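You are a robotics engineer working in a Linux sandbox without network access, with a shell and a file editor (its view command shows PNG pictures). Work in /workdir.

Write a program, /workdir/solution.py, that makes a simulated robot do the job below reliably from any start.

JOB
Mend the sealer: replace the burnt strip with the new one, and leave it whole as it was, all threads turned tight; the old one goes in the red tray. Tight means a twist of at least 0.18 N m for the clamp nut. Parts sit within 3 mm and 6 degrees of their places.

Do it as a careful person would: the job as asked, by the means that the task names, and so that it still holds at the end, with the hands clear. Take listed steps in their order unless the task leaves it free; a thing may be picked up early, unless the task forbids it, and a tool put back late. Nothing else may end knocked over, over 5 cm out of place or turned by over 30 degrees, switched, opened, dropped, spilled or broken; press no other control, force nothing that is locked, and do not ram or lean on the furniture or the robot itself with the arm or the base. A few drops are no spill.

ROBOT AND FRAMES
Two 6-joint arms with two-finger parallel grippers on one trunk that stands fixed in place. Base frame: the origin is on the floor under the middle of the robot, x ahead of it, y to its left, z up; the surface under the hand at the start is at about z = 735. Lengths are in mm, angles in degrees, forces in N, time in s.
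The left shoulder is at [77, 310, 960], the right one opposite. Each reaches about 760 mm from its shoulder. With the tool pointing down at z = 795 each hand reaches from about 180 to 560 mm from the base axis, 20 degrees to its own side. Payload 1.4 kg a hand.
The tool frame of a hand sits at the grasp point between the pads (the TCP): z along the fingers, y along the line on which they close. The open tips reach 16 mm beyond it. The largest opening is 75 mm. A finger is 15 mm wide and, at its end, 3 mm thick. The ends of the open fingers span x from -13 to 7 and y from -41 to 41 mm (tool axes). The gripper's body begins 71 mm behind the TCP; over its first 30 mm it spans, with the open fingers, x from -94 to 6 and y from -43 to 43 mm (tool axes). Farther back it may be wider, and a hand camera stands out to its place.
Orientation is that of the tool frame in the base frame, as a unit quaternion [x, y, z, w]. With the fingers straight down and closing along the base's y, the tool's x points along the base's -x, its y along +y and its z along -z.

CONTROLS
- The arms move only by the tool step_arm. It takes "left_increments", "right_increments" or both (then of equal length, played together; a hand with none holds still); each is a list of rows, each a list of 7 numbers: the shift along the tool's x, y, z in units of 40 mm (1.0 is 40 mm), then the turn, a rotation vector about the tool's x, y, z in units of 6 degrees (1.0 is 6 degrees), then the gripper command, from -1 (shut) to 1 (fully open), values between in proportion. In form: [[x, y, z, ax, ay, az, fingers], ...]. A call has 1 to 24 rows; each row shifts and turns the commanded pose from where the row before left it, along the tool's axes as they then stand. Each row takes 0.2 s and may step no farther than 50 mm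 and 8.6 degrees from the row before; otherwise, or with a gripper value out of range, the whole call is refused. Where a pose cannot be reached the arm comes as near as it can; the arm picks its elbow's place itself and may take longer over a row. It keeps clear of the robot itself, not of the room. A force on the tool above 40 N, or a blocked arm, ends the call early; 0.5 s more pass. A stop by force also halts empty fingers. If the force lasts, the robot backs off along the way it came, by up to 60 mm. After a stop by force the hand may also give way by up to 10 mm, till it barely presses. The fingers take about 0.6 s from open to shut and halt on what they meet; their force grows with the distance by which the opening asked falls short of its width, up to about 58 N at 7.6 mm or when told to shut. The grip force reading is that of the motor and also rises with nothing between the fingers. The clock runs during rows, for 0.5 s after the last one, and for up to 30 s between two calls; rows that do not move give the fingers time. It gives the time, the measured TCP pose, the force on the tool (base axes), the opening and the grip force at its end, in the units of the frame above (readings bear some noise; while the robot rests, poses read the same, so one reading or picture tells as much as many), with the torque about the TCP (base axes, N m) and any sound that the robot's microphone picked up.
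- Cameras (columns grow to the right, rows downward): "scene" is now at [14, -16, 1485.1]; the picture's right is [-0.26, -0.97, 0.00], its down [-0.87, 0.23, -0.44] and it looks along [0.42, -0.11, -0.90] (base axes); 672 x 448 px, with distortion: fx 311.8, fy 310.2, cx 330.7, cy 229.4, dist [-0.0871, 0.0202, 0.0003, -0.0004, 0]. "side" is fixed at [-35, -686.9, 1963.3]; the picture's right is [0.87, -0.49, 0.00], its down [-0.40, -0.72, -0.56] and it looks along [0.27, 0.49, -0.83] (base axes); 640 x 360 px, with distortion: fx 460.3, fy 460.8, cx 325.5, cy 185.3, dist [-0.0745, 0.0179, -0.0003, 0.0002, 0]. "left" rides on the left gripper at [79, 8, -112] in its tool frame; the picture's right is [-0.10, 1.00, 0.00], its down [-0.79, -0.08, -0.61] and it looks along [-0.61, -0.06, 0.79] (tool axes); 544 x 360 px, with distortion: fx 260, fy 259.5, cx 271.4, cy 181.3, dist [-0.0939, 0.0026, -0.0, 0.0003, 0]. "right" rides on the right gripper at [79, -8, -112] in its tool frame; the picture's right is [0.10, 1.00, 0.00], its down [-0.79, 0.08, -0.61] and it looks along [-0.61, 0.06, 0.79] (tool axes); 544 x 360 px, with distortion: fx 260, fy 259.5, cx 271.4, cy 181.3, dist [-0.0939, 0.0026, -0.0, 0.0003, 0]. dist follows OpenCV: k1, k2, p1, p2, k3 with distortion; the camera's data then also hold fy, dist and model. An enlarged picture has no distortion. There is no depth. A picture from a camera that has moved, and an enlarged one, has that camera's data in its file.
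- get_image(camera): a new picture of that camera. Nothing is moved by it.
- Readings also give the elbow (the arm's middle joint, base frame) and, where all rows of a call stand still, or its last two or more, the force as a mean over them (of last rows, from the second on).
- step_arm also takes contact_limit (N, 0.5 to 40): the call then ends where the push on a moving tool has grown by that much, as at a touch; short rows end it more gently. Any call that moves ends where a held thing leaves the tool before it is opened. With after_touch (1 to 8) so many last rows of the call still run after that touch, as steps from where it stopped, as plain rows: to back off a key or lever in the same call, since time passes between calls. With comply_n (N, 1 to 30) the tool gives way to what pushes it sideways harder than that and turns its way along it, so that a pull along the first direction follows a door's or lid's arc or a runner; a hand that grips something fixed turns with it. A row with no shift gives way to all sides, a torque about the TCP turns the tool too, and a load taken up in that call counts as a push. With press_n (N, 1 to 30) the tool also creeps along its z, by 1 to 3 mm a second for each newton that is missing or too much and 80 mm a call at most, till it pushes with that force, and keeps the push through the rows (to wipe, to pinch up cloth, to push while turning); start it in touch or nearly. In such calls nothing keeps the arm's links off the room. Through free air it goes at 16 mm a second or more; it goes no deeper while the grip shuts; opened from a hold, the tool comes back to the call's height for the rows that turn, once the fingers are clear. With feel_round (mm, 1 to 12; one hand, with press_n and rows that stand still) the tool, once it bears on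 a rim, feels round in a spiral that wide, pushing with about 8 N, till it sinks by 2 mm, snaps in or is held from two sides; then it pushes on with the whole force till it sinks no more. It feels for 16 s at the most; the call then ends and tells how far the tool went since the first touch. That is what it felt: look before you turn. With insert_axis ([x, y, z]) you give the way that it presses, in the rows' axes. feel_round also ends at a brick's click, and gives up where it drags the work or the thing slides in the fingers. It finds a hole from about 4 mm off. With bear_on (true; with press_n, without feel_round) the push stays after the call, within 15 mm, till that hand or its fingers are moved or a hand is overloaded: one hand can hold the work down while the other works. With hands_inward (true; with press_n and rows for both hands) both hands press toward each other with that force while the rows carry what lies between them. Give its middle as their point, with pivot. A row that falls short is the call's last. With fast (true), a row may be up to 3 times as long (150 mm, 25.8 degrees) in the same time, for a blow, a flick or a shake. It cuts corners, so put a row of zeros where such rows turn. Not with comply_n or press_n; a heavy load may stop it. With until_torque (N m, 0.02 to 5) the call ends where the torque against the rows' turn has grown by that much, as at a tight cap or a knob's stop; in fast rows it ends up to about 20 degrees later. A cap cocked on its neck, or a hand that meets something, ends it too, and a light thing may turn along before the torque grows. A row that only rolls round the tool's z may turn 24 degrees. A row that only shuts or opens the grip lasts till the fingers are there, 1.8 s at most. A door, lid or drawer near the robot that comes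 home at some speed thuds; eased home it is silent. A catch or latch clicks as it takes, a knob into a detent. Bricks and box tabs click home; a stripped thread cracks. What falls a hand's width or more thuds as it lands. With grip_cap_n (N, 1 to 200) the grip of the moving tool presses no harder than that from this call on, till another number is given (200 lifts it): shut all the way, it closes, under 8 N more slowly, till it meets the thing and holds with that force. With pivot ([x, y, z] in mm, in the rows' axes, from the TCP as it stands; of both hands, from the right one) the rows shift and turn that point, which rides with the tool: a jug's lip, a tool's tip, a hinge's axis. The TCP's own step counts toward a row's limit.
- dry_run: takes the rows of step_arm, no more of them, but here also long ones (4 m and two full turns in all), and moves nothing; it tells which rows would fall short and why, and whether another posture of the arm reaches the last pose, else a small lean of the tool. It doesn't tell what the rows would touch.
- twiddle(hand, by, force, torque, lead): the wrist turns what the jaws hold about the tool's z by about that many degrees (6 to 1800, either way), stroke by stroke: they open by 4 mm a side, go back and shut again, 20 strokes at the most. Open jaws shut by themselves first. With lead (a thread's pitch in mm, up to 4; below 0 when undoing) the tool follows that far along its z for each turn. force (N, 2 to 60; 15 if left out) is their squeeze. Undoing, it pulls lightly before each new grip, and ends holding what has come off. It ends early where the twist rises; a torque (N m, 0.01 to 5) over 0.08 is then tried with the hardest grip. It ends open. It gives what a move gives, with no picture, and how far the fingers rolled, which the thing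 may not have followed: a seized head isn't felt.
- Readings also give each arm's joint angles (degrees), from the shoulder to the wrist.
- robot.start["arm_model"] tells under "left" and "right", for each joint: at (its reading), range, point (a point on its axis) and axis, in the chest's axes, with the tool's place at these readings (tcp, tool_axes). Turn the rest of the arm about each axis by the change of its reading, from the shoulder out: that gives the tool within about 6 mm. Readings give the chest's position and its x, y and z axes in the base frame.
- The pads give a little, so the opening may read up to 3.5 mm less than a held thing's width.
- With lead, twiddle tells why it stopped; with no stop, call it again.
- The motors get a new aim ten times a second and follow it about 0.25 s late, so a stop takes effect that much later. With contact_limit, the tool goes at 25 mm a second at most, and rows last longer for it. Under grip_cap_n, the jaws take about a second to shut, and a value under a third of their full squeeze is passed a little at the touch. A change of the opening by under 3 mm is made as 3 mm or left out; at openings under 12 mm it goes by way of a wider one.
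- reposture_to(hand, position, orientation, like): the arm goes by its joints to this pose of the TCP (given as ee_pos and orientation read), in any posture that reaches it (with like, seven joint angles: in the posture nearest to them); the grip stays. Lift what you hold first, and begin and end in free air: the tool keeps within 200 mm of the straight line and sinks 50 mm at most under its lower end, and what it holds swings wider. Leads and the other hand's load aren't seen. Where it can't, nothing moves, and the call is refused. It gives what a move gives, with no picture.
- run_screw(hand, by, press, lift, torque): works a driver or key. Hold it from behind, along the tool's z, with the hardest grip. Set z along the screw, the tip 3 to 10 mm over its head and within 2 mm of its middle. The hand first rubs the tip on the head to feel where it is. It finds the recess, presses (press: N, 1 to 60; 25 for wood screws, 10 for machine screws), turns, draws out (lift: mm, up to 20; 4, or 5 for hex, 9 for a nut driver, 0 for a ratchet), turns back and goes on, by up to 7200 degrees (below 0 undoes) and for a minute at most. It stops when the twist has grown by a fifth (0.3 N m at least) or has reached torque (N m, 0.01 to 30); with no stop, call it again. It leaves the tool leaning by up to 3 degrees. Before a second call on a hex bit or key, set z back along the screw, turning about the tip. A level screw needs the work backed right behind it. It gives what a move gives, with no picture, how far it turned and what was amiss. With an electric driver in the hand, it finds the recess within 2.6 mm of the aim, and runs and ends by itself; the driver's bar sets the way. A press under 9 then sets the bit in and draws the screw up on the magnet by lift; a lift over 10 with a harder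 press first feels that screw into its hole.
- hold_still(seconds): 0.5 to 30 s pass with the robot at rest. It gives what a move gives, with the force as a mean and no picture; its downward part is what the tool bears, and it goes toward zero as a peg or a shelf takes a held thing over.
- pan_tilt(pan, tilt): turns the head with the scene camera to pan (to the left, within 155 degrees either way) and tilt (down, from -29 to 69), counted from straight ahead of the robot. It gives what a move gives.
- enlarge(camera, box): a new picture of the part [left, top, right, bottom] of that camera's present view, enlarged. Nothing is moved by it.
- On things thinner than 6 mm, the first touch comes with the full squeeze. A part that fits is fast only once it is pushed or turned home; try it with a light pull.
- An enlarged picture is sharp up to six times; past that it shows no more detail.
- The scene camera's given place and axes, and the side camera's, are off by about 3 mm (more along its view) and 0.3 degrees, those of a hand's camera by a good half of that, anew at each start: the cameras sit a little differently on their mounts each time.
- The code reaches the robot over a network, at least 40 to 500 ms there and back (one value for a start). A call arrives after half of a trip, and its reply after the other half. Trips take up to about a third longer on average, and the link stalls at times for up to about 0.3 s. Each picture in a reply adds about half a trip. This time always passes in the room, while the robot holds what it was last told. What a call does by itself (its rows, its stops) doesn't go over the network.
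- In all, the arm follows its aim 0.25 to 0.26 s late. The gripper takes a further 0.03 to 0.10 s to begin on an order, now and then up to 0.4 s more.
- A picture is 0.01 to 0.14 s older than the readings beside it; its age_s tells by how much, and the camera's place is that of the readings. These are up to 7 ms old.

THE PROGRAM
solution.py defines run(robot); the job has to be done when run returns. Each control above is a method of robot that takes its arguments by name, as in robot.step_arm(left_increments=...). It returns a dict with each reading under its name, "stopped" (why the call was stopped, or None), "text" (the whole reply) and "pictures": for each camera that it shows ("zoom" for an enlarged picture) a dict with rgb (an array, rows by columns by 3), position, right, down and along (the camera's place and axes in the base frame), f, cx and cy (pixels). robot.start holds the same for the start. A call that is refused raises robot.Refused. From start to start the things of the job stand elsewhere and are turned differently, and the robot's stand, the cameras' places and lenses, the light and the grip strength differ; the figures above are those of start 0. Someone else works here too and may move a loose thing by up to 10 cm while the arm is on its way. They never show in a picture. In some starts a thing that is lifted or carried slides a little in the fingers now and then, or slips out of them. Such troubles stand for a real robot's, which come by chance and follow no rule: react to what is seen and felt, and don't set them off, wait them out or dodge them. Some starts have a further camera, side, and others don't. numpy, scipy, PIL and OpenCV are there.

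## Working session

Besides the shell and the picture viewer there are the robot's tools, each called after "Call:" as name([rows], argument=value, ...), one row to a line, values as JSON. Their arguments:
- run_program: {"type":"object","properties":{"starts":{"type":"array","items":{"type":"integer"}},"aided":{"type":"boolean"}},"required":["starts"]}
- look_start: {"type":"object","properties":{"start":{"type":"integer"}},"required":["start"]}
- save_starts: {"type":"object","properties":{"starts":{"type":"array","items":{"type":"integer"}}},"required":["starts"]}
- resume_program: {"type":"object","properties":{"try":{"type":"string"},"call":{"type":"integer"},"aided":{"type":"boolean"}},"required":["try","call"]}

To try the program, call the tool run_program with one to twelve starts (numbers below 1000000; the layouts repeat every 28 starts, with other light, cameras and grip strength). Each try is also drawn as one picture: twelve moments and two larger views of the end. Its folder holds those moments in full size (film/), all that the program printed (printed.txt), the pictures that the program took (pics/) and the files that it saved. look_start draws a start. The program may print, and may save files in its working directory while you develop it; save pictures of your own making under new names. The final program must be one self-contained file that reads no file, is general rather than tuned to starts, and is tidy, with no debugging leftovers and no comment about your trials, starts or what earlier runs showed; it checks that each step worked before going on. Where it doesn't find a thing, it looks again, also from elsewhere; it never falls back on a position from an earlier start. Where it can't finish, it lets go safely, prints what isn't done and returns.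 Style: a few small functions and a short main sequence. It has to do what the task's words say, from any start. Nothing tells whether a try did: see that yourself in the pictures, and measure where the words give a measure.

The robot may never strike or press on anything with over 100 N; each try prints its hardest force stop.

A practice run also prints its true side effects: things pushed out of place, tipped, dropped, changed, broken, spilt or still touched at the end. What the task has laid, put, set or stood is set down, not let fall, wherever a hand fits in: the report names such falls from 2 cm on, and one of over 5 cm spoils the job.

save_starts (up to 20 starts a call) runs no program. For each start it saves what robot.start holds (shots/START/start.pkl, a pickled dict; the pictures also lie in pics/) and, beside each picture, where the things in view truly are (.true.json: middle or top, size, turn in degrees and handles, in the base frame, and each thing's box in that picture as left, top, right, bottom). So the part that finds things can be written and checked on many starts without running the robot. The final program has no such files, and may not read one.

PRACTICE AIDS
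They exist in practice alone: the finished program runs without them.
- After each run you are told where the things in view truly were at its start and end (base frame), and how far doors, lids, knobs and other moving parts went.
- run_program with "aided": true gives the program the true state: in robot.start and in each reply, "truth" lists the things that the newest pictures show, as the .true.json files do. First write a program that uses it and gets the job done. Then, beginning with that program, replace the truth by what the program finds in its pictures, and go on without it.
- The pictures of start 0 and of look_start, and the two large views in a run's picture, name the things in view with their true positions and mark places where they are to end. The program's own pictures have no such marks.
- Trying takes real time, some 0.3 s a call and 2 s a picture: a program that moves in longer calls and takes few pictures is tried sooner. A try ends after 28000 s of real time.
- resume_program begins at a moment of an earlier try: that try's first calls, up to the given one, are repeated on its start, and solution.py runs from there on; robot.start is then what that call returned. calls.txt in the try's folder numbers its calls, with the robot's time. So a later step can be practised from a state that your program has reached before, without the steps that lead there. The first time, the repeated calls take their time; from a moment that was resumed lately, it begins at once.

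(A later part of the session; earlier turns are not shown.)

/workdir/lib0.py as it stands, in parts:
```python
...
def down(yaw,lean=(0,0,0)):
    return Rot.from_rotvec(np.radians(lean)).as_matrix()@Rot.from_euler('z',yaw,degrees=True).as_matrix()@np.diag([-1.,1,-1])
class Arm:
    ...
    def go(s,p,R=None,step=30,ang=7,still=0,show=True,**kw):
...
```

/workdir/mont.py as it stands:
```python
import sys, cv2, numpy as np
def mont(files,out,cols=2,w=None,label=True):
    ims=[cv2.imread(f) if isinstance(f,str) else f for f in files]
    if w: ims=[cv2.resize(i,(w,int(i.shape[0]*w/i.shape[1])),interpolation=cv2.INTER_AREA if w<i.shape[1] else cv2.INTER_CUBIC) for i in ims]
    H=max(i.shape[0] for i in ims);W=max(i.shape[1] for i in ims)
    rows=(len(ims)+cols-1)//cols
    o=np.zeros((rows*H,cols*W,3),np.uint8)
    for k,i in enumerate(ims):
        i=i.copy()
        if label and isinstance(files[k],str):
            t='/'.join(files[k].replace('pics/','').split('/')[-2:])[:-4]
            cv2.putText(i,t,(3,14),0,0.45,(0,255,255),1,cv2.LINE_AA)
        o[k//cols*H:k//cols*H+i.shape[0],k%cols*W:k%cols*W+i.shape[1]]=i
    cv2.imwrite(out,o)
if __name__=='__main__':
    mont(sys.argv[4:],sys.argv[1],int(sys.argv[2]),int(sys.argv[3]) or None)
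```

Call:
run_program(starts=[0], aided=true)

```text
start 0: the program ran to its end; ended at 37 s after 43 calls; force stops 0; side effects: none; picture: runs/004_start0/film.png
truly, at the start (base frame, mm): new strip middle [310.0, -320.0, 759.0], turned -90.0 degrees; strip cover middle [445.0, -50.0, 811.0], turned -90.0 degrees; clamp collar middle [445.0, 70.0, 813.0], turned -90.0 degrees; clamp collar middle [445.0, -170.0, 813.0], turned -90.0 degrees; clamp nut middle [445.0, 70.0, 826.0], turned -90.0 degrees; clamp nut middle [445.0, -170.0, 826.0], turned -90.0 degrees; red tray top [415.0, 280.0, 750.0], turned -90.0 degrees; scrap tray middle [415.0, 280.0, 759.0], turned -90.0 degrees
truly, at the end (base frame, mm): new strip middle [310.0, -320.0, 759.0], turned -90.0 degrees; strip cover middle [445.0, -50.0, 811.0], turned -90.0 degrees; clamp collar middle [445.0, 70.0, 813.0], turned -90.0 degrees; clamp collar middle [445.0, -170.0, 813.0], turned -90.0 degrees; clamp nut middle [445.0, 70.0, 826.0], turned -90.0 degrees; clamp nut middle [445.0, -170.0, 826.0], turned -90.0 degrees; red tray top [415.0, 280.0, 750.0], turned -90.0 degrees; bag sealer middle [462.0, -50.0, 810.0], turned -90.0 degrees; green work board middle [395.0, -50.0, 744.0], turned -90.0 degrees; sealer leaflet middle [673.0, -29.0, 868.0], turned -90.0 degrees; scrap tray middle [415.0, 280.0, 759.0], turned -90.0 degrees
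one []
 right cmd [ 439. -166.  880.] err [-2.3  1.1 -3.9] rot [0.   0.57 0.11] F [ 1.5 -0.5 -0.9] M [0.07 0.01 0.01] open 75.0 q [17.7 41.7 71.5 67.4 89.8 17.6] None []
 right cmd [ 439. -168.  880.] err [-1.8  1.6 -4.1] rot [0.   0.57 0.  ] F [ 0.3 -0.1 -0.9] M [ 0.03 -0.05 -0.03] open 75.0 q [17.5 41.7 71.6 67.4 89.8 17.6] None []
 right cmd [ 439. -170.  880.] err [-1.7  2.8 -4. ] rot [0.   0.57 0.  ] F [ 2.3  2.5 -0.2] M [ 0.04  0.02 -0.03] open 75.0 q [17.4 41.7 71.6 67.3 89.8 17.4] None []
 right cmd [ 439. -172.  880.] err [-2.1  2.7 -4.1] rot [0.   0.69 0.  ] F [3.5 2.1 0.2] M [ 0.01  0.   -0.02] open 75.0 q [17.2 41.4 72.  67.2 89.8 17.1] None []
 right cmd [ 439. -174.  880.] err [-1.6  2.9 -4.2] rot [0.   0.69 0.  ] F [ 3.4  1.1 -0.6] M [0.04 0.02 0.01] open 75.0 q [16.9 41.4 72.  67.2 89.8 16.9] None []
 right cmd [ 439. -174.  882.] err [-1.5  2.9 -5.8] rot [0.   0.57 0.  ] F [ 2.8  0.7 -0.4] M [ 0.01  0.03 -0.03] open 75.0 q [16.9 41.4 72.  67.2 89.8 16.9] None []
 right cmd [ 439. -174.  884.] err [-3.1  2.5 -6.9] rot [-0.11  0.92  0.  ] F [ 2.9  1.  -0.8] M [ 0.02 -0.01 -0.04] open 75.0 q [16.9 41.3 72.  67.6 89.8 16.9] None []
 right cmd [ 439. -174.  886.] err [-3.2  2.1 -8. ] rot [-0.11  1.03  0.  ] F [ 0.6  0.  -2. ] M [ 0.04  0.   -0.07] open 75.0 q [16.9 41.4 71.6 68.1 89.8 16.9] None []
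 right cmd [ 439. -174.  888.] err [-3.   1.9 -7.8] rot [-0.11  1.03  0.  ] F [-0.3  0.8 -2.1] M [0.03 0.01 0.  ] open 75.0 q [16.9 41.3 71.3 68.5 89.8 16.9] None []
 right cmd [ 439. -174.  886.] err [-2.8  2.1 -4.9] rot [-0.11  0.92  0.  ] F [ 2.1  1.6 -0.4] M [ 0.03 -0.01 -0.02] open 75.0 q [16.9 41.1 71.3 68.4 89.8 16.9] None []
 right cmd [ 439. -174.  884.] err [-2.   2.4 -3.1] rot [0.   0.69 0.  ] F [2.9 1.2 0.3] M [ 0.04  0.07 -0.03] open 75.0 q [16.9 41.1 71.4 68.2 89.8 16.9] None []
 right cmd [ 439. -174.  882.] err [-1.5  2.4 -2.7] rot [0.   0.46 0.  ] F [3.8 2.5 0.1] M [ 0.04  0.04 -0.04] open 75.0 q [16.9 41.1 71.7 67.7 89.8 16.9] None []
 right cmd [ 439. -174.  880.] err [-1.3  2.5 -1.8] rot [0.11 0.34 0.  ] F [3.5 1.  0. ] M [ 0.03  0.03 -0.01] open 75.0 q [16.9 41.1 72.  67.3 89.8 16.9] None []
 right cmd [ 445. -100.  900.] err [-0.3 -1.1 -1. ] rot [ 0.16 -0.   -0.32] F [ 1.3  0.2 -0.4] M [ 0.   -0.01 -0.04] open 75.0 q [ 32.2  43.9  62.4  73.7  89.8 -57.5] None []
 right cmd [445. -50. 860.] err [-3.8 -1.8  4.1] rot [0.24 0.08 0.16] F [-4.6 -3.4 -0.4] M [-0.07  0.05  0.06] open 75.0 q [ 37.4  52.2  55.6  72.3  89.8 -52.7] None []
```

```bash
cd /workdir; cut -c1-190 runs/004_start0/printed.txt | head -75 | grep -v '^left\|^chest'; P=runs/004_start0/pics; ls $P | grep png; python3 mont.py tmp/a.png 3 0 $(ls $P/*.png | grep -v 000_)
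```

```text
 right cmd [ 257.3 -470.4  992.3] err [-0.2 -0.1  0. ] rot [0. 0. 0.] F [ 1.1  0.6 -0.3] M [ 0.   -0.01  0.02] open 75.0 q [-35.    4.8  96.8  78.2  90.7 -34.7] None []
clock: 0.8
right_ee_pos: [257.1, -470.5, 992.3]
right_orientation: [0.003, 1.0, -0.006, -0.002]
right_force: [1.1, 0.6, -0.3]
right_mean force: [0.13, 0.23, -0.17]
right_moment: [0.0, -0.01, 0.02]
right_opening: 75.0
right_gripper_force: 0.0
right_joint angles: [-35.0, 4.8, 0.0, 96.8, 78.2, 90.7, -34.7]
right_elbow: [95.0, -324.0, 1222.9]
right joints allow a turn about the tool's z of: [160.0, -80.0]
head pan, tilt: [-15.0, 63.9]
 right cmd [ 257.3 -470.4  992.3] err [-0.2 -0.1  0. ] rot [0. 0. 0.] F [0.2 0.  1.1] M [0.04 0.01 0.02] open 75.0 q [-35.    4.8  96.8  78.2  90.7 -34.7] None []
 right cmd [ 257.3 -470.4  992.3] err [-0.2 -0.1  0. ] rot [0. 0. 0.] F [-0.2  0.6  0.1] M [-0.03  0.   -0.02] open 75.0 q [-35.    4.8  96.8  78.2  90.7 -34.7] None []
 right cmd [ 257.3 -470.4  992.3] err [-0.2 -0.1  0. ] rot [0. 0. 0.] F [-0.2  0.   0.2] M [ 0.01  0.   -0.01] open 75.0 q [-35.    4.8  96.8  78.2  90.7 -34.7] None []
 right cmd [ 400. -170.  930.] err [-2.7 -0.2  1.9] rot [ 0.34 -0.23  0.23] F [-6.3 -2.3 -0.7] M [0.08 0.   0.03] open 75.0 q [18.7 29.5 78.2 72.  89.7 18.5] None []
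clock: 6.3
right_ee_pos: [397.3, -170.2, 931.9]
right_orientation: [-0.002, 1.0, 0.003, 0.002]
right_force: [-6.3, -2.3, -0.7]
right_moment: [0.08, 0.0, 0.03]
right_opening: 75.0
right_gripper_force: 0.0
right_joint angles: [18.7, 29.5, 0.0, 78.2, 72.0, 89.7, 18.5]
right_elbow: [202.1, -252.0, 1190.0]
right joints allow a turn about the tool's z of: [100.0, -140.0]
head pan, tilt: [-15.0, 63.9]
 right cmd [ 400. -170.  930.] err [-2.6  0.   1.9] rot [ 0.34 -0.23  0.34] F [-4.7 -2.  -1.6] M [ 0.04 -0.05  0.02] open 75.0 q [18.8 29.5 78.2 72.  89.7 18.5] None []
 right cmd [ 400. -170.  930.] err [-2.6  0.   1.9] rot [ 0.34 -0.23  0.34] F [-3.2 -1.4 -0.9] M [0.06 0.   0.03] open 75.0 q [18.8 29.5 78.2 72.  89.7 18.5] None []
 right cmd [ 400. -170.  930.] err [-2.6  0.   1.9] rot [ 0.34 -0.23  0.34] F [-4.9 -2.4 -1.2] M [ 0.06 -0.01  0.02] open 75.0 q [18.8 29.5 78.2 72.  89.7 18.5] None []
 right cmd [ 445. -170.  880.] err [-3.4  3.   3. ] rot [0.23 0.11 0.  ] F [-4.5 -0.6 -1.3] M [ 0.02  0.07 -0.02] open 75.0 q [17.3 41.8 69.7 68.6 89.8 17.2] None []
 right cmd [ 447. -170.  880.] err [-2.9  3.4  2.5] rot [ 0.34 -0.11  0.  ] F [-7.2 -1.7 -1.8] M [ 0.04  0.   -0.05] open 75.0 q [17.2 42.2 68.9 68.6 89.8 17.2] None []
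 right cmd [ 449. -170.  880.] err [-1.5  3.9  3.4] rot [ 0.34 -0.46  0.  ] F [-4.2 -0.7 -0.4] M [ 0.09  0.   -0.04] open 75.0 q [17.2 42.8 67.8 68.9 89.8 17.1] None []
 right cmd [ 451. -170.  880.] err [-1.9  2.5  2.7] rot [ 0.34 -0.34  0.  ] F [-4.  -1.3 -1.2] M [ 0.05 -0.01  0.  ] open 75.0 q [16.9 43.2 67.3 69.1 89.8 16.9] None []
 right cmd [ 449. -170.  880.] err [0.1 2.4 2.8] rot [ 0.34 -0.46  0.  ] F [3.3 1.5 0.5] M [ 0.06  0.03 -0.05] open 75.0 q [16.9 43.1 67.4 69.  89.8 16.9] None []
 right cmd [ 447. -170.  880.] err [0.1 2.2 0.9] rot [0.23 0.   0.  ] F [2.7 0.3 1.5] M [0.06 0.03 0.  ] open 75.0 q [16.9 43.  68.  68.9 89.8 16.9] None []
 right cmd [ 445. -170.  880.] err [-0.8  1.5 -1.9] rot [0.11 0.46 0.11] F [3.7 0.9 0. ] M [ 0.    0.02 -0.02] open 75.0 q [17.  43.  68.8 68.6 89.8 16.9] None []
 right cmd [ 443. -170.  880.] err [-0.8  1.3 -4. ] rot [0.   0.57 0.11] F [5.8 1.1 0. ] M [0.02 0.05 0.  ] open 75.0 q [17.1 42.7 69.7 68.2 89.8 16.9] None []
 right cmd [ 441. -170.  880.] err [-0.4  0.8 -4.7] rot [0.   0.69 0.11] F [4.6 1.9 0.3] M [0.   0.04 0.  ] open 75.0 q [17.1 42.3 70.6 67.7 89.8 16.9] None []
 right cmd [ 439. -170.  880.] err [-0.6  0.2 -4.2] rot [0.   0.57 0.23] F [ 7.3  2.3 -0.6] M [0.04 0.05 0.  ] open 75.0 q [17.1 41.7 71.5 67.4 89.8 16.9] None []
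 right cmd [ 439. -168.  880.] err [-1.3 -0.7 -4.2] rot [0.   0.69 0.11] F [ 3.7  0.9 -0.7] M [0.07 0.04 0.06] open 75.0 q [17.2 41.7 71.6 67.4 89.8 17.1] None []
 right cmd [ 439. -166.  880.] err [-2.1 -0.4 -4. ] rot [0.   0.69 0.23] F [ 2.5 -0.4  0.1] M [0.06 0.   0.05] open 75.0 q [17.5 41.7 71.6 67.4 89.8 17.3] None []
 right cmd [ 439. -164.  880.] err [-2.4 -0.6 -3.9] rot [0.   0.69 0.23] F [ 0.  -0.4 -0.9] M [0.03 0.   0.02] open 75.0 q [17.8 41.7 71.5 67.4 89.8 17.6] None []
 right cmd [ 439. -166.  880.] err [-2.3  1.1 -3.9] rot [0.   0.57 0.11] F [ 1.5 -0.5 -0.9] M [0.07 0.01 0.01] open 75.0 q [17.7 41.7 71.5 67.4 89.8 17.6] None []
 right cmd [ 439. -168.  880.] err [-1.8  1.6 -4.1] rot [0.   0.57 0.  ] F [ 0.3 -0.1 -0.9] M [ 0.03 -0.05 -0.03] open 75.0 q [17.5 41.7 71.6 67.4 89.8 17.6] None []
 right cmd [ 439. -170.  880.] err [-1.7  2.8 -4. ] rot [0.   0.57 0.  ] F [ 2.3  2.5 -0.2] M [ 0.04  0.02 -0.03] open 75.0 q [17.4 41.7 71.6 67.3 89.8 17.4] None []
 right cmd [ 439. -172.  880.] err [-2.1  2.7 -4.1] rot [0.   0.69 0.  ] F [3.5 2.1 0.2] M [ 0.01  0.   -0.02] open 75.0 q [17.2 41.4 72.  67.2 89.8 17.1] None []
 right cmd [ 439. -174.  880.] err [-1.6  2.9 -4.2] rot [0.   0.69 0.  ] F [ 3.4  1.1 -0.6] M [0.04 0.02 0.01] open 75.0 q [16.9 41.4 72.  67.2 89.8 16.9] None []
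 right cmd [ 439. -174.  882.] err [-1.5  2.9 -5.8] rot [0.   0.57 0.  ] F [ 2.8  0.7 -0.4] M [ 0.01  0.03 -0.03] open 75.0 q [16.9 41.4 72.  67.2 89.8 16.9] None []
 right cmd [ 439. -174.  884.] err [-3.1  2.5 -6.9] rot [-0.11  0.92  0.  ] F [ 2.9  1.  -0.8] M [ 0.02 -0.01 -0.04] open 75.0 q [16.9 41.3 72.  67.6 89.8 16.9] None []
 right cmd [ 439. -174.  886.] err [-3.2  2.1 -8. ] rot [-0.11  1.03  0.  ] F [ 0.6  0.  -2. ] M [ 0.04  0.   -0.07] open 75.0 q [16.9 41.4 71.6 68.1 89.8 16.9] None []
 right cmd [ 439. -174.  888.] err [-3.   1.9 -7.8] rot [-0.11  1.03  0.  ] F [-0.3  0.8 -2.1] M [0.03 0.01 0.  ] open 75.0 q [16.9 41.3 71.3 68.5 89.8 16.9] None []
 right cmd [ 439. -174.  886.] err [-2.8  2.1 -4.9] rot [-0.11  0.92  0.  ] F [ 2.1  1.6 -0.4] M [ 0.03 -0.01 -0.02] open 75.0 q [16.9 41.1 71.3 68.4 89.8 16.9] None []
000_left.png
000_right.png
000_scene.png
000_side.png
010_right.png
012_right.png
013_zoom.png
045_right.png
047_right.png
048_scene.png
049_side.png
```

View /workdir/tmp/a.png

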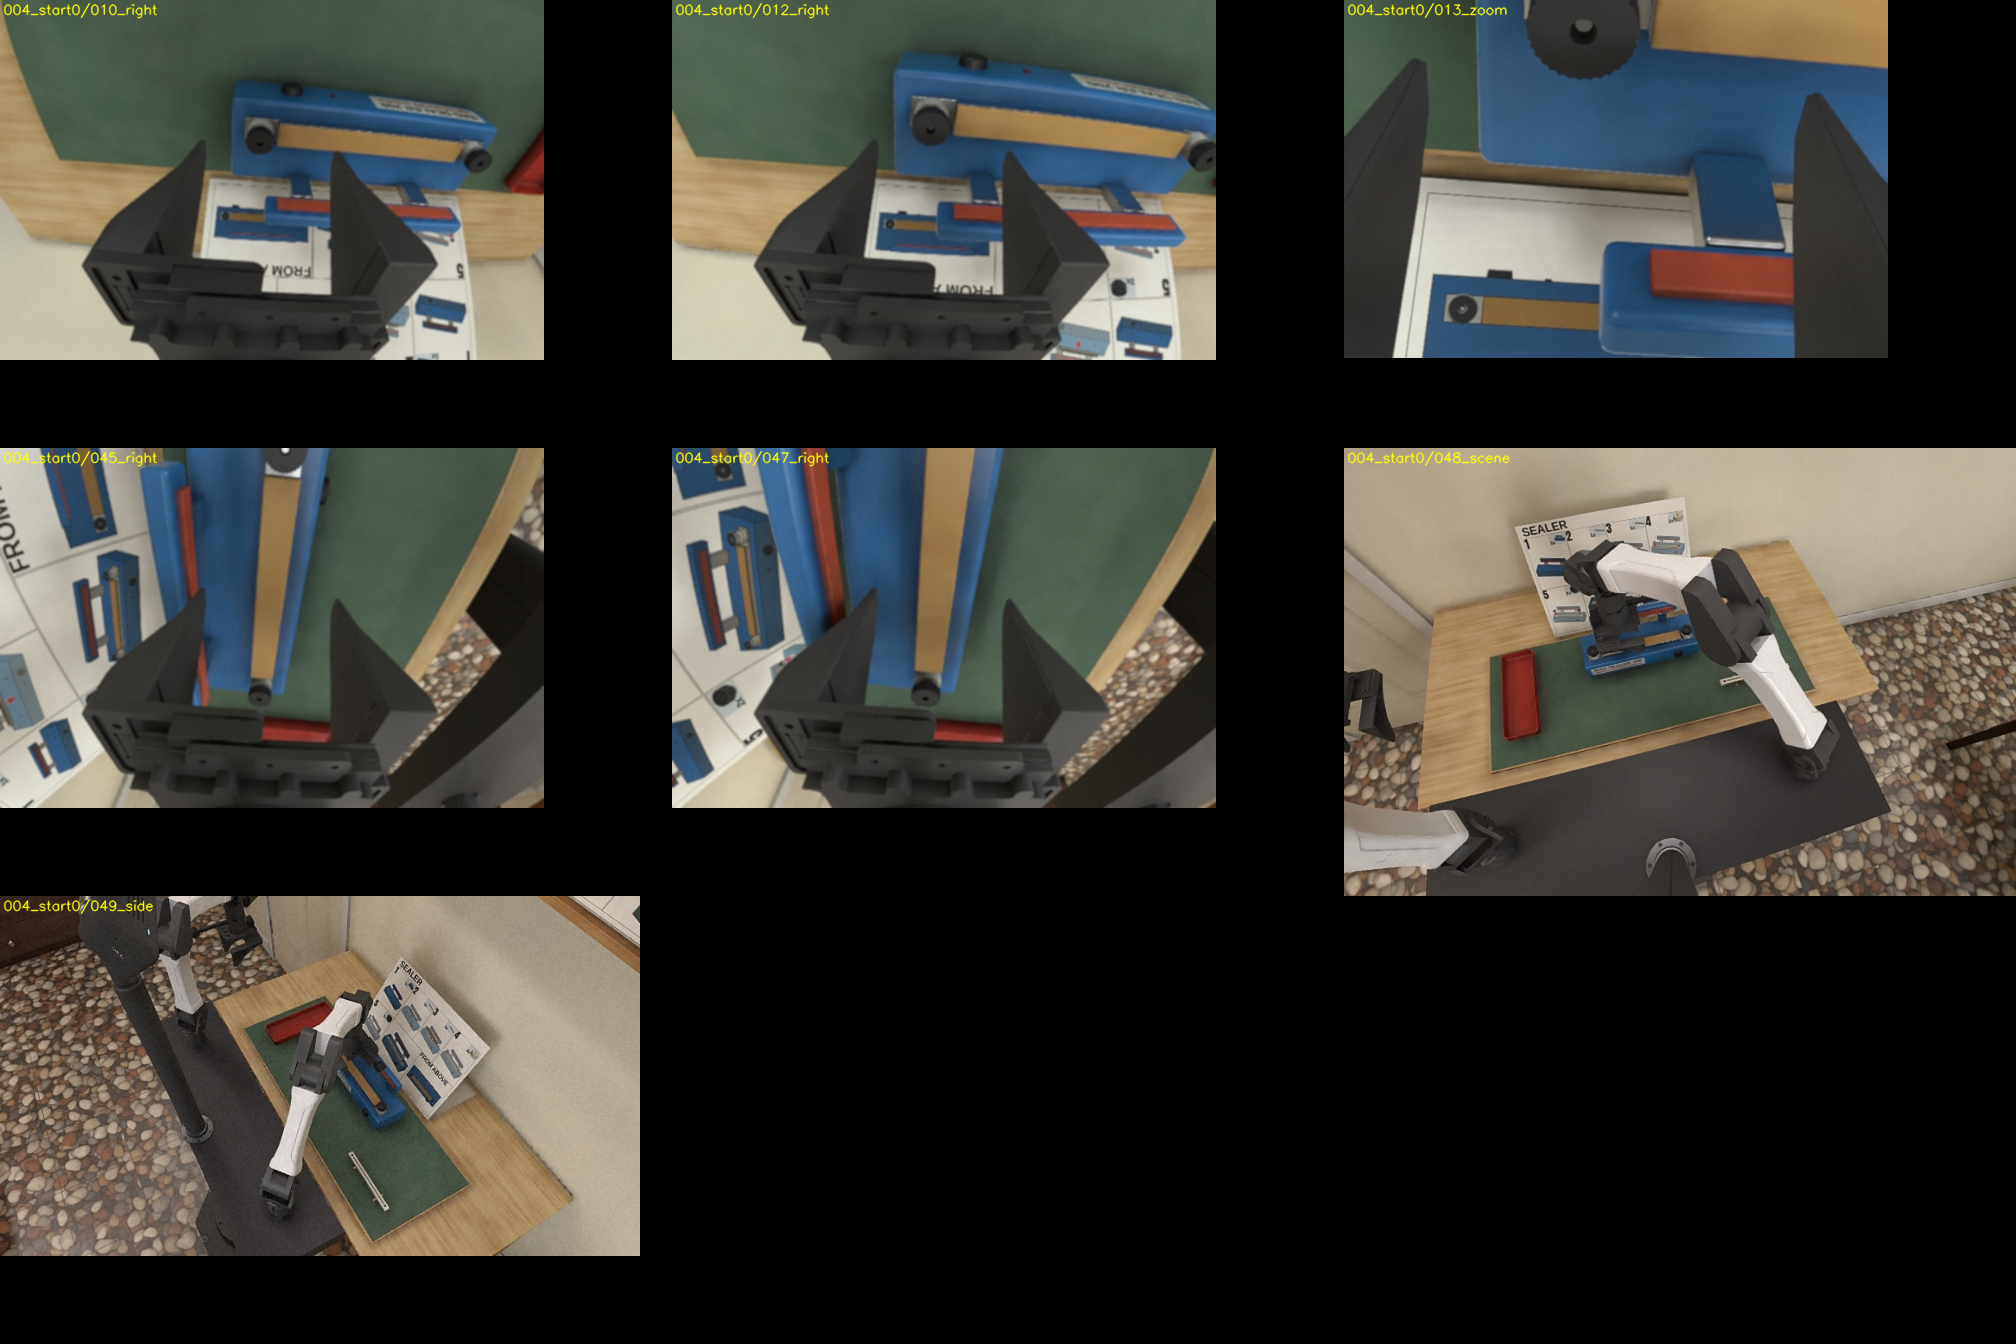

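```bash
cd /workdir; cat > exp.py <<'E'
def fk(m,q,chest=(0,0,960)):
    R=np.eye(3);t=np.zeros(3)
    for a,p,ax,qq in zip(m['at'],m['point'],m['axis'],q):
        ax=np.array(ax);p=np.array(p)
        if not ax.any(): continue
        r=Rot.from_rotvec(ax/np.linalg.norm(ax)*np.radians(qq-a)).as_matrix()
        t=t+R@(p-r@p);R=R@r
    return R@np.array(m['tcp'])+t+chest, R@np.array(m['tool_axes']).T
def run(robot):
    c=np.array([t for t in robot.start['truth'] if t['name']=='strip cover'][0]['centre'])
    log=[];rng=np.random.default_rng(1)
    arms=[Arm(robot,'left'),Arm(robot,'right')]
    for A,sg in zip(arms,(1,-1)):
        A.go([250,sg*450,990],down(0),show=False)
    for box in ([0,0,672,448],):
        r=robot.pan_tilt(pan=float(np.degrees(np.arctan2(c[1],c[0]))),tilt=58)
        r=robot.get_image(camera='scene');log.append(('scene',r))
        r=robot.enlarge(camera='scene',box=[250,150,420,265]);log.append(('scene',r))
    for A,sg in zip(arms,(1,-1)):
        A.go([c[0]-100,c[1]+sg*150,930],down(0),show=False)
        n=0
        while n<22:
            low=n>=14
            p=np.array([c[0]+(rng.uniform(-170,-110) if low else rng.uniform(-60,0)),c[1]+sg*rng.uniform(20,200),rng.uniform(800,850) if low else rng.uniform(875,920)])
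            if n==14:A.go([c[0]-140,A.cp[1],900],show=False)
            yaw=-sg*rng.uniform(-70,110);lean=[*rng.uniform(-5,5,2),0]
            w=p-44*down(yaw,lean)[:,0]-240*down(yaw,lean)[:,2]
            if np.hypot(np.hypot(w[0]-60,w[1]-sg*300)-20,w[2]-960)>490: continue
            A.go(p,down(yaw,lean),still=1)
            r=robot.get_image(camera=A.side);log.append((A.side,r));n+=1
        A.go([A.cp[0],A.cp[1],900],show=False)
        A.go([250,sg*450,990],down(0),show=False)
    pickle.dump((robot.start,log),open('log.pkl','wb'))
E
cat lib0.py exp.py > solution.py
```

```text
(no output)
```

Call:
run_program(starts=[0,21,12,7], aided=true)

```text
start 0: the program ran to its end; ended at 149 s after 103 calls; force stops 0; side effects: none; picture: runs/005_start0/film.png
truly, at the start (base frame, mm): new strip middle [310.0, -320.0, 759.0], turned -90.0 degrees; strip cover middle [445.0, -50.0, 811.0], turned -90.0 degrees; clamp collar middle [445.0, 70.0, 813.0], turned -90.0 degrees; clamp collar middle [445.0, -170.0, 813.0], turned -90.0 degrees; clamp nut middle [445.0, 70.0, 826.0], turned -90.0 degrees; clamp nut middle [445.0, -170.0, 826.0], turned -90.0 degrees; red tray top [415.0, 280.0, 750.0], turned -90.0 degrees; scrap tray middle [415.0, 280.0, 759.0], turned -90.0 degrees
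truly, at the end (base frame, mm): new strip middle [310.0, -320.0, 759.0], turned -90.0 degrees; strip cover middle [445.0, -50.0, 811.0], turned -90.0 degrees; clamp collar middle [445.0, 70.0, 813.0], turned -90.0 degrees; clamp collar middle [445.0, -170.0, 813.0], turned -90.0 degrees; clamp nut middle [445.0, 70.0, 826.0], turned -90.0 degrees; clamp nut middle [445.0, -170.0, 826.0], turned -90.0 degrees; red tray top [415.0, 280.0, 750.0], turned -90.0 degrees; scrap tray middle [415.0, 280.0, 759.0], turned -90.0 degrees
3] err [ 0.44 -1.43  3.57] rot [-0.31 -0.64  0.43] F [-4.1 -3.2 -1.4] M [-0.02 -0.04  0.04] open 75.0 q [30.1 40.9 71.  71.9 88.7  3. ] None []
 right cmd [ 442.25 -213.38  905.22] err [-0.05  1.38 -2.22] rot [-0.48  0.27  0.17] F [ 6.4  2.7 -0.1] M [-0.01  0.03  0.01] open 75.0 q [ 17.7  27.   88.2  59.4  87.6 -64.5] None []
 right cmd [ 392.09 -134.85  879.21] err [ 1.01 -0.15  1.89] rot [ 0.57 -0.09  0.06] F [-3.3 -3.3 -0.2] M [ 0.01 -0.01  0.03] open 75.0 q [28.7 33.1 84.4 61.2 92.9 -9.2] None []
 right cmd [402.3  -87.59 908.34] err [-0.2  -1.41  2.56] rot [ 0.06 -0.48 -0.26] F [-0.1  0.9  0.1] M [-0.06 -0.03 -0.03] open 75.0 q [ 33.9  35.4  73.4  66.4  92.  -13.1] None []
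 right cmd [ 410.77 -193.34  882.04] err [-0.97  0.84 -1.94] rot [0.18 0.56 0.45] F [ 2.7  1.6 -0.2] M [ 0.01  0.   -0.01] open 75.0 q [17.5 30.8 87.8 59.3 95.4 17.5] None []
 right cmd [ 397.99 -144.64  895.85] err [ 0.51 -1.36 -2.45] rot [-0.22  0.18 -0.12] F [2.9 0.8 0.3] M [-0.02 -0.01 -0.05] open 75.0 q [ 32.   26.4  92.3  58.5  94.2 -57.1] None []
 right cmd [324.57 -81.13 804.65] err [-1.17 -2.97  3.85] rot [-0.37 -0.07 -0.47] F [0.5 0.4 0.5] M [-0.06 -0.01 -0.05] open 75.0 q [ 45.5  27.9 110.6  38.8  89.8 -57.5] None []
 right cmd [ 282.93 -139.61  816.96] err [ 0.17  1.11 -0.36] rot [0.14 0.55 0.5 ] F [ 2.1  2.6 -1.8] M [0.02 0.02 0.01] open 75.0 q [ 44.1  17.  125.1  35.7  93.1 -43.9] None []
 right cmd [ 330.61 -182.02  805.84] err [-0.61 -1.08 -0.84] rot [-0.23  0.42  0.54] F [ 1.7  1.2 -1.9] M [ 0.   -0.02  0.  ] open 75.0 q [ 16.5  18.5 125.6  32.5  91.6  65.5] None []
 right cmd [ 312.91 -180.95  801.6 ] err [ 2.19 -0.35 -0.4 ] rot [-0.06 -0.1  -0.06] F [ 1.3 -0.2 -0.4] M [-0.04 -0.06 -0.05] open 75.0 q [ 28.8  23.5 119.7  39.   85.5 -46.6] None []
 right cmd [ 315.22 -194.72  808.19] err [-0.02  1.52 -1.19] rot [0.29 0.48 0.71] F [ 1.3  1.3 -1.6] M [-0.01  0.01  0.01] open 75.0 q [ 15.3  20.4 122.9  42.7  92.6  80.3] None []
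 right cmd [ 313.74 -240.44  817.47] err [ 0.56 -1.86 -1.27] rot [-0.39  0.53 -0.25] F [ 1.4  0.5 -1.5] M [-0.05 -0.01 -0.01] open 75.0 q [ 22.9  15.7 127.7  35.9  95.4 -42.9] None []
 right cmd [ 291.63 -169.06  827.87] err [-0.33 -3.24  0.83] rot [-0.19  0.01  0.33] F [-0.7 -1.9 -0.2] M [-0.02 -0.03  0.01] open 75.0 q [ 27.9  18.5 119.6  43.   90.4   7.8] None []
 right cmd [ 333.   -152.45  841.87] err [-2.2   0.25 -3.57] rot [-0.06  0.76  0.7 ] F [ 1.1  1.1 -1.3] M [ 0.07 -0.03  0.  ] open 75.0 q [ 20.9  18.8 116.3  46.7  90.6  80.1] None []

start 21: the program ran to its end; ended at 197 s after 103 calls; force stops 0; side effects: none; picture: runs/005_start21/film.png
truly, at the start (base frame, mm): new strip middle [310.0, -320.0, 759.0], turned -90.0 degrees; strip cover middle [445.0, -50.0, 811.0], turned -90.0 degrees; clamp collar middle [445.0, 70.0, 813.0], turned -90.0 degrees; clamp collar middle [445.0, -170.0, 813.0], turned -90.0 degrees; clamp nut middle [445.0, 70.0, 826.0], turned -90.0 degrees; clamp nut middle [445.0, -170.0, 826.0], turned -90.0 degrees; red tray top [415.0, 280.0, 750.0], turned -90.0 degrees; scrap tray middle [415.0, 280.0, 759.0], turned -90.0 degrees
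truly, at the end (base frame, mm): new strip middle [310.0, -320.0, 759.0], turned -90.0 degrees; strip cover middle [445.0, -50.0, 811.0], turned -90.0 degrees; clamp collar middle [445.0, 70.0, 813.0], turned -90.0 degrees; clamp collar middle [445.0, -170.0, 813.0], turned -90.0 degrees; clamp nut middle [445.0, 70.0, 826.0], turned -90.0 degrees; clamp nut middle [445.0, -170.0, 826.0], turned -90.0 degrees; red tray top [415.0, 280.0, 750.0], turned -90.0 degrees; scrap tray middle [415.0, 280.0, 759.0], turned -90.0 degrees
 883.63] err [ 0.44 -3.23  0.97] rot [-0.14 -0.37  0.31] F [-3.2 -3.  -0.4] M [ 0.   -0.02  0.03] open 75.0 q [29.8 41.1 71.4 71.6 88.5  2.8] None []
 right cmd [ 442.25 -213.38  905.22] err [-0.45 -1.42 -4.22] rot [-0.55  0.36  0.01] F [3.6 1.2 0.3] M [-0.01  0.   -0.05] open 75.0 q [ 17.4  26.8  88.8  59.   87.6 -64.6] None []
 right cmd [ 392.09 -134.85  879.21] err [-0.49 -1.65  1.39] rot [ 0.42 -0.38  0.17] F [-3.5 -2.4 -0.9] M [ 0.03 -0.02  0.02] open 75.0 q [28.8 32.6 85.2 60.8 93.  -9.4] None []
 right cmd [402.3  -87.59 908.34] err [ 2.2  -2.41  2.86] rot [ 0.05 -0.73 -0.41] F [-4.4 -2.5 -1.1] M [ 0.04 -0.1   0.  ] open 75.0 q [ 33.6  35.5  73.1  66.3  92.1 -13.1] None []
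 right cmd [ 410.77 -193.34  882.04] err [-1.57  0.74 -6.34] rot [-0.04  0.78  0.2 ] F [ 4.2  1.2 -0.2] M [0.04 0.04 0.04] open 75.0 q [17.6 31.2 88.1 58.8 95.6 17.8] None []
 right cmd [ 397.99 -144.64  895.85] err [-0.49 -1.66 -3.25] rot [-0.29  0.42 -0.29] F [ 2.9  0.8 -1.8] M [-0.03 -0.02 -0.05] open 75.0 q [ 32.   26.5  92.3  58.6  94.2 -56.9] None []
 right cmd [324.57 -81.13 804.65] err [-1.87 -3.27  1.75] rot [-0.28 -0.14 -0.47] F [-1.9 -2.1  0.7] M [0.   0.02 0.01] open 75.0 q [ 45.5  27.9 111.1  38.1  89.7 -57.5] None []
 right cmd [ 282.93 -139.61  816.96] err [ 0.97  2.51 -3.06] rot [0.06 0.47 0.65] F [ 2.   2.3 -0.7] M [0.03 0.01 0.02] open 75.0 q [ 44.2  17.7 124.9  35.3  93.1 -43.9] None []
 right cmd [ 330.61 -182.02  805.84] err [-1.71 -0.78 -2.04] rot [-0.49  0.42  0.43] F [ 1.7  0.9 -0.4] M [-0.05 -0.02  0.05] open 75.0 q [ 16.7  18.6 125.8  32.4  91.9  65.8] None []
 right cmd [ 312.91 -180.95  801.6 ] err [ 0.39 -0.55 -0.6 ] rot [-0.12  0.16 -0.46] F [ 1.   0.7 -0.6] M [-0.01 -0.01 -0.05] open 75.0 q [ 28.9  23.4 119.8  39.1  85.5 -46.1] None []
 right cmd [ 315.22 -194.72  808.19] err [-0.92  0.52 -2.09] rot [0.29 0.48 0.71] F [ 3.8  1.8 -1.2] M [0.01 0.04 0.02] open 75.0 q [ 15.2  20.4 123.2  42.4  92.7  80.3] None []
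 right cmd [ 313.74 -240.44  817.47] err [ 1.16 -1.96 -0.27] rot [-0.31  0.42 -0.65] F [ 2.4  0.5 -0.2] M [ 0.   -0.02 -0.03] open 75.0 q [ 22.8  15.6 127.4  36.1  95.4 -42.6] None []
 right cmd [ 291.63 -169.06  827.87] err [-1.33 -2.34  1.43] rot [ 0.07 -0.18  0.22] F [-1.9 -0.5  0. ] M [-0.04 -0.03  0.02] open 75.0 q [ 28.1  18.2 119.8  42.9  90.4   8. ] None []
 right cmd [ 333.   -152.45  841.87] err [ 0.3  -0.65 -3.07] rot [0.23 0.33 0.61] F [ 1.2  0.6 -0.9] M [-0.01  0.    0.04] open 75.0 q [ 20.6  18.7 116.3  46.2  90.6  79.8] None []

start 12: the program ran to its end; ended at 158 s after 103 calls; force stops 0; side effects: none; picture: runs/005_start12/film.png
truly, at the start (base frame, mm): new strip middle [310.0, -270.0, 759.0], turned -90.0 degrees; strip cover middle [445.0, 0.0, 811.0], turned -90.0 degrees; clamp collar middle [445.0, 120.0, 813.0], turned -90.0 degrees; clamp collar middle [445.0, -120.0, 813.0], turned -90.0 degrees; clamp nut middle [445.0, 120.0, 826.0], turned -90.0 degrees; clamp nut middle [445.0, -120.0, 826.0], turned -90.0 degrees; red tray top [415.0, 330.0, 750.0], turned -90.0 degrees; scrap tray middle [415.0, 330.0, 759.0], turned -90.0 degrees; bag sealer middle [462.0, 0.0, 810.0], turned -90.0 degrees; green work board middle [395.0, 0.0, 744.0], turned -90.0 degrees
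truly, at the end (base frame, mm): new strip middle [310.0, -270.0, 759.0], turned -90.0 degrees; strip cover middle [445.0, 0.0, 811.0], turned -90.0 degrees; clamp collar middle [445.0, 120.0, 813.0], turned -90.0 degrees; clamp collar middle [445.0, -120.0, 813.0], turned -90.0 degrees; clamp nut middle [445.0, 120.0, 826.0], turned -90.0 degrees; clamp nut middle [445.0, -120.0, 826.0], turned -90.0 degrees; red tray top [415.0, 330.0, 750.0], turned -90.0 degrees; scrap tray middle [415.0, 330.0, 759.0], turned -90.0 degrees
 [ 436.68 -151.82  902.08] err [-2.08 -0.48 -4.98] rot [-0.32  0.79  0.52] F [ 4.2  0.9 -0.2] M [0.01 0.03 0.  ] open 74.9 q [17.2 36.7 74.8 66.1 88.1 35. ] None []
 right cmd [ 389.51 -193.32  899.3 ] err [ 0.09 -1.08 -3.5 ] rot [-0.17  0.51 -0.49] F [6.1 2.4 0.4] M [ 0.    0.02 -0.06] open 74.9 q [ 22.6  26.3  91.5  63.7  89.1 -46.2] None []
 right cmd [ 394.26 -111.85  881.48] err [-3.46 -2.25  0.52] rot [0.4  0.38 0.27] F [-2.9 -3.  -0.7] M [0.01 0.05 0.03] open 74.9 q [ 33.7  33.4  83.7  61.2  93.4 -25.7] None []
 right cmd [387.76 -51.47 883.63] err [ 0.24 -2.43  2.57] rot [-0.11 -0.48  0.42] F [-4.1 -2.8 -0.5] M [-0.02 -0.04  0.03] open 74.9 q [35.3 48.2 58.5 77.  88.2  8.1] None []
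 right cmd [ 442.25 -163.38  905.22] err [-1.65  0.08 -3.82] rot [-0.46  0.44  0.02] F [3.8 1.7 0.5] M [-0.04  0.03 -0.01] open 74.9 q [ 24.3  30.6  83.   60.7  88.2 -57.7] None []
 right cmd [392.09 -84.85 879.21] err [ 0.11 -0.75  2.29] rot [ 0.5  -0.23  0.06] F [-3.6 -2.1  0.1] M [0.04 0.   0.01] open 74.9 q [34.5 38.9 74.7 65.3 93.  -3.5] None []
 right cmd [292.3  -37.59 837.05] err [0.5  0.69 3.25] rot [ 0.54 -0.4  -0.65] F [-0.9 -0.6  1.3] M [ 0.01  0.06 -0.06] open 74.9 q [ 49.5  29.  100.1  46.4  92.8   2.9] None []
 right cmd [ 300.77 -143.34  807.82] err [-1.97  0.44 -3.02] rot [-0.16  0.33  0.45] F [ 2.6  2.4 -0.6] M [0.   0.05 0.  ] open 74.9 q [ 32.3  22.8 119.3  37.3  96.2  32.3] None []
 right cmd [287.99 -94.64 823.16] err [-0.39 -1.66 -3.56] rot [-0.21  0.01 -0.36] F [ 0.4  1.8 -0.9] M [ 0.02 -0.03 -0.05] open 74.9 q [ 49.8  23.2 115.6  39.7  95.  -39.2] None []
 right cmd [324.57 -31.13 804.65] err [ 1.63 -1.37  1.95] rot [ 0.42 -0.56 -0.22] F [-0.3  0.1  0.5] M [-0.01  0.02 -0.09] open 74.9 q [ 50.4  34.7  99.8  41.9  89.8 -52.8] None []
 right cmd [282.93 -89.61 816.96] err [-0.13  0.01 -3.46] rot [-0.18  0.72  0.56] F [ 2.6  2.4 -1.6] M [0.01 0.01 0.03] open 74.9 q [ 50.2  24.3 115.3  38.9  93.3 -37.8] None []
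 right cmd [ 330.61 -132.02  805.84] err [-1.41 -0.98 -2.74] rot [-0.5   0.67  0.53] F [ 2.6  1.2 -1.1] M [-0.01 -0.01  0.04] open 74.9 q [ 25.3  22.2 120.8  34.2  92.2  74.3] None []
 right cmd [ 312.91 -130.95  801.6 ] err [ 1.19 -1.35 -1.2 ] rot [ 0.07 -0.27 -0.39] F [ 1.5 -0.6 -0.4] M [-0.01 -0.05 -0.04] open 74.9 q [ 36.   27.7 113.2  40.5  85.3 -39. ] None []
 right cmd [ 315.22 -144.72  808.19] err [-0.22  1.12 -2.39] rot [0.19 0.11 0.38] F [ 1.5  1.3 -0.9] M [ 0.03 -0.02  0.  ] open 74.9 q [ 24.2  23.2 118.8  43.9  91.9  89.6] None []

start 7: the program ran to its end; ended at 163 s after 101 calls; force stops 0; side effects: none; picture: runs/005_start7/film.png
truly, at the start (base frame, mm): new strip middle [260.0, -420.0, 759.0], turned -90.0 degrees; strip cover middle [395.0, -150.0, 811.0], turned -90.0 degrees; clamp collar middle [395.0, -30.0, 813.0], turned -90.0 degrees; clamp collar middle [395.0, -270.0, 813.0], turned -90.0 degrees; clamp nut middle [395.0, -30.0, 826.0], turned -90.0 degrees; clamp nut middle [395.0, -270.0, 826.0], turned -90.0 degrees; red tray top [365.0, 180.0, 750.0], turned -90.0 degrees; bag sealer middle [412.0, -150.0, 810.0], turned -90.0 degrees; green work board middle [345.0, -150.0, 744.0], turned -90.0 degrees; scrap tray middle [365.0, 180.0, 759.0], turned -90.0 degrees; sealer leaflet middle [620.0, -150.0, 868.0], turned -90.0 degrees
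truly, at the end (base frame, mm): new strip middle [260.0, -420.0, 759.0], turned -90.0 degrees; strip cover middle [395.0, -150.0, 811.0], turned -90.0 degrees; clamp collar middle [395.0, -30.0, 813.0], turned -90.0 degrees; clamp collar middle [395.0, -270.0, 813.0], turned -90.0 degrees; clamp nut middle [395.0, -30.0, 826.0], turned -90.0 degrees; clamp nut middle [395.0, -270.0, 826.0], turned -90.0 degrees; red tray top [365.0, 180.0, 750.0], turned -90.0 degrees; scrap tray middle [365.0, 180.0, 759.0], turned -90.0 degrees; green work board middle [345.0, -150.0, 744.0], turned -90.0 degrees; bag sealer middle [412.0, -150.0, 810.0], turned -90.0 degrees
0.72] err [-0.64 -0.06 -2.12] rot [-0.03  0.61 -0.4 ] F [2.2 0.  0.5] M [-0.02  0.03 -0.01] open 74.9 q [  2.2  14.2 110.5  52.7  94.5 -63.5] None []
 right cmd [ 351.63 -269.06  900.08] err [-2.23 -1.64 -0.28] rot [-0.32  0.1   0.22] F [-1.5  0.3 -1.3] M [-0.01 -0.03  0.01] open 74.9 q [  8.1  16.8 103.9  60.3  90.9 -11.9] None []
 right cmd [ 393.   -252.45  912.69] err [-1.8   0.05 -2.99] rot [0.08 0.54 0.35] F [-4.7  0.9 -0.4] M [-0.05 -0.06  0.06] open 74.9 q [ 2.1 20.6 96.3 64.3 91.  61.7] None []
 right cmd [ 372.22 -215.    892.97] err [-0.92 -0.3  -3.57] rot [-0.25  0.66 -0.55] F [-0.1 -0.1 -0.8] M [ 0.02  0.03 -0.05] open 74.9 q [ 21.9  16.6 106.2  58.2  88.2 -77.9] None []
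 right cmd [ 338.92 -179.39  884.51] err [-1.02  1.39 -0.21] rot [0.2  0.98 0.49] F [2.1 0.5 0. ] M [ 0.02 -0.02 -0.01] open 74.9 q [ 14.4  10.5 115.9  48.5  86.1  59.3] None []
 right cmd [ 356.95 -180.52  903.8 ] err [-1.45 -1.38  2.2 ] rot [0.35 0.02 0.08] F [-2.3 -1.1 -0.6] M [0.02 0.01 0.03] open 74.9 q [ 16.7  11.2 108.6  57.4  95.   78.2] None []
 right cmd [ 241.31 -273.74  840.27] err [0.89 0.74 2.13] rot [-0.1   0.11 -0.13] F [-0.7  0.1  1.2] M [-0.04  0.01 -0.01] open 74.9 q [  4.2   2.3 136.2  45.2  92.   26.3] None []
 right cmd [ 269.76 -192.83  840.32] err [-2.36 -1.47  0.38] rot [ 0.12  0.46 -0.6 ] F [-0.7 -0.3  0.4] M [ 0.04  0.03 -0.03] open 74.9 q [ 35.6  10.4 127.6  45.4  91.5 -43.4] None []
 right cmd [ 236.8  -213.83  824.7 ] err [-1.1   0.73  0.1 ] rot [-0.19  0.91  0.35] F [ 0.8  1.7 -1.6] M [-0.03  0.03  0.04] open 74.9 q [ 25.8   6.4 136.3  38.7  89.8   1.5] None []
 right cmd [ 237.79 -310.14  813.89] err [-2.89  1.74  0.51] rot [ 0.14  0.76 -0.39] F [ 1.7  1.2 -2.3] M [-0.04  0.   -0.07] open 74.9 q [ 11.7  -8.6 153.6  33.7  90.  -82.2] None []
 right cmd [ 235.46 -257.34  818.81] err [-3.56 -0.06  0.09] rot [ 0.31  0.69 -0.05] F [-1.1 -1.2  0.2] M [0.03 0.02 0.04] open 74.9 q [ 20.3  -2.6 146.5  32.3  91.1 -21.9] None []
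 right cmd [ 274.99 -179.3   841.38] err [-1.19 -0.2   1.92] rot [ 0.03 -0.02 -0.52] F [-1.8 -2.   0.2] M [-0.02 -0.01 -0.02] open 74.9 q [ 33.3   8.6 127.5  42.8  85.5 -42.5] None []
 right cmd [ 234.64 -249.55  821.97] err [-0.84  3.45  0.53] rot [0.23 0.95 0.37] F [2.  1.1 0.1] M [0.01 0.05 0.  ] open 74.9 q [ 22.3   4.6 139.2  39.   89.9 -21.8] None []
 right cmd [ 237.23 -233.6   827.17] err [-2.93  2.3   0.53] rot [0.51 0.09 0.23] F [-2.3 -0.5  0.1] M [0.06 0.   0.  ] open 74.9 q [ 19.9   8.1 134.6  42.9  91.5  12.8] None []
```

```bash
cd /workdir; ls runs runs/005*
```

```text
runs:
003_start0
004_start0
005_start0
005_start12
005_start21
005_start7

runs/005_start0:
calls.txt
film
film.png
log.pkl
pics
printed.txt
solution.py

runs/005_start12:
calls.txt
film
film.png
log.pkl
pics
printed.txt
solution.py

runs/005_start21:
calls.txt
film
film.png
log.pkl
pics
printed.txt
solution.py

runs/005_start7:
calls.txt
film
film.png
log.pkl
pics
printed.txt
solution.py
```

```bash
cd /workdir; python3 mont.py tmp/a.png 4 480 $(ls runs/005_start0/pics/*_left.png | sed -n '2~4p') $(ls runs/005_start21/pics/*_right.png | sed -n '3~4p') $(ls runs/005_start12/pics/*_right.png | sed -n '2~5p'); python3 mont.py tmp/b.png 2 0 runs/005_start*/pics/*zoom.png
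```

```text
(no output)
```

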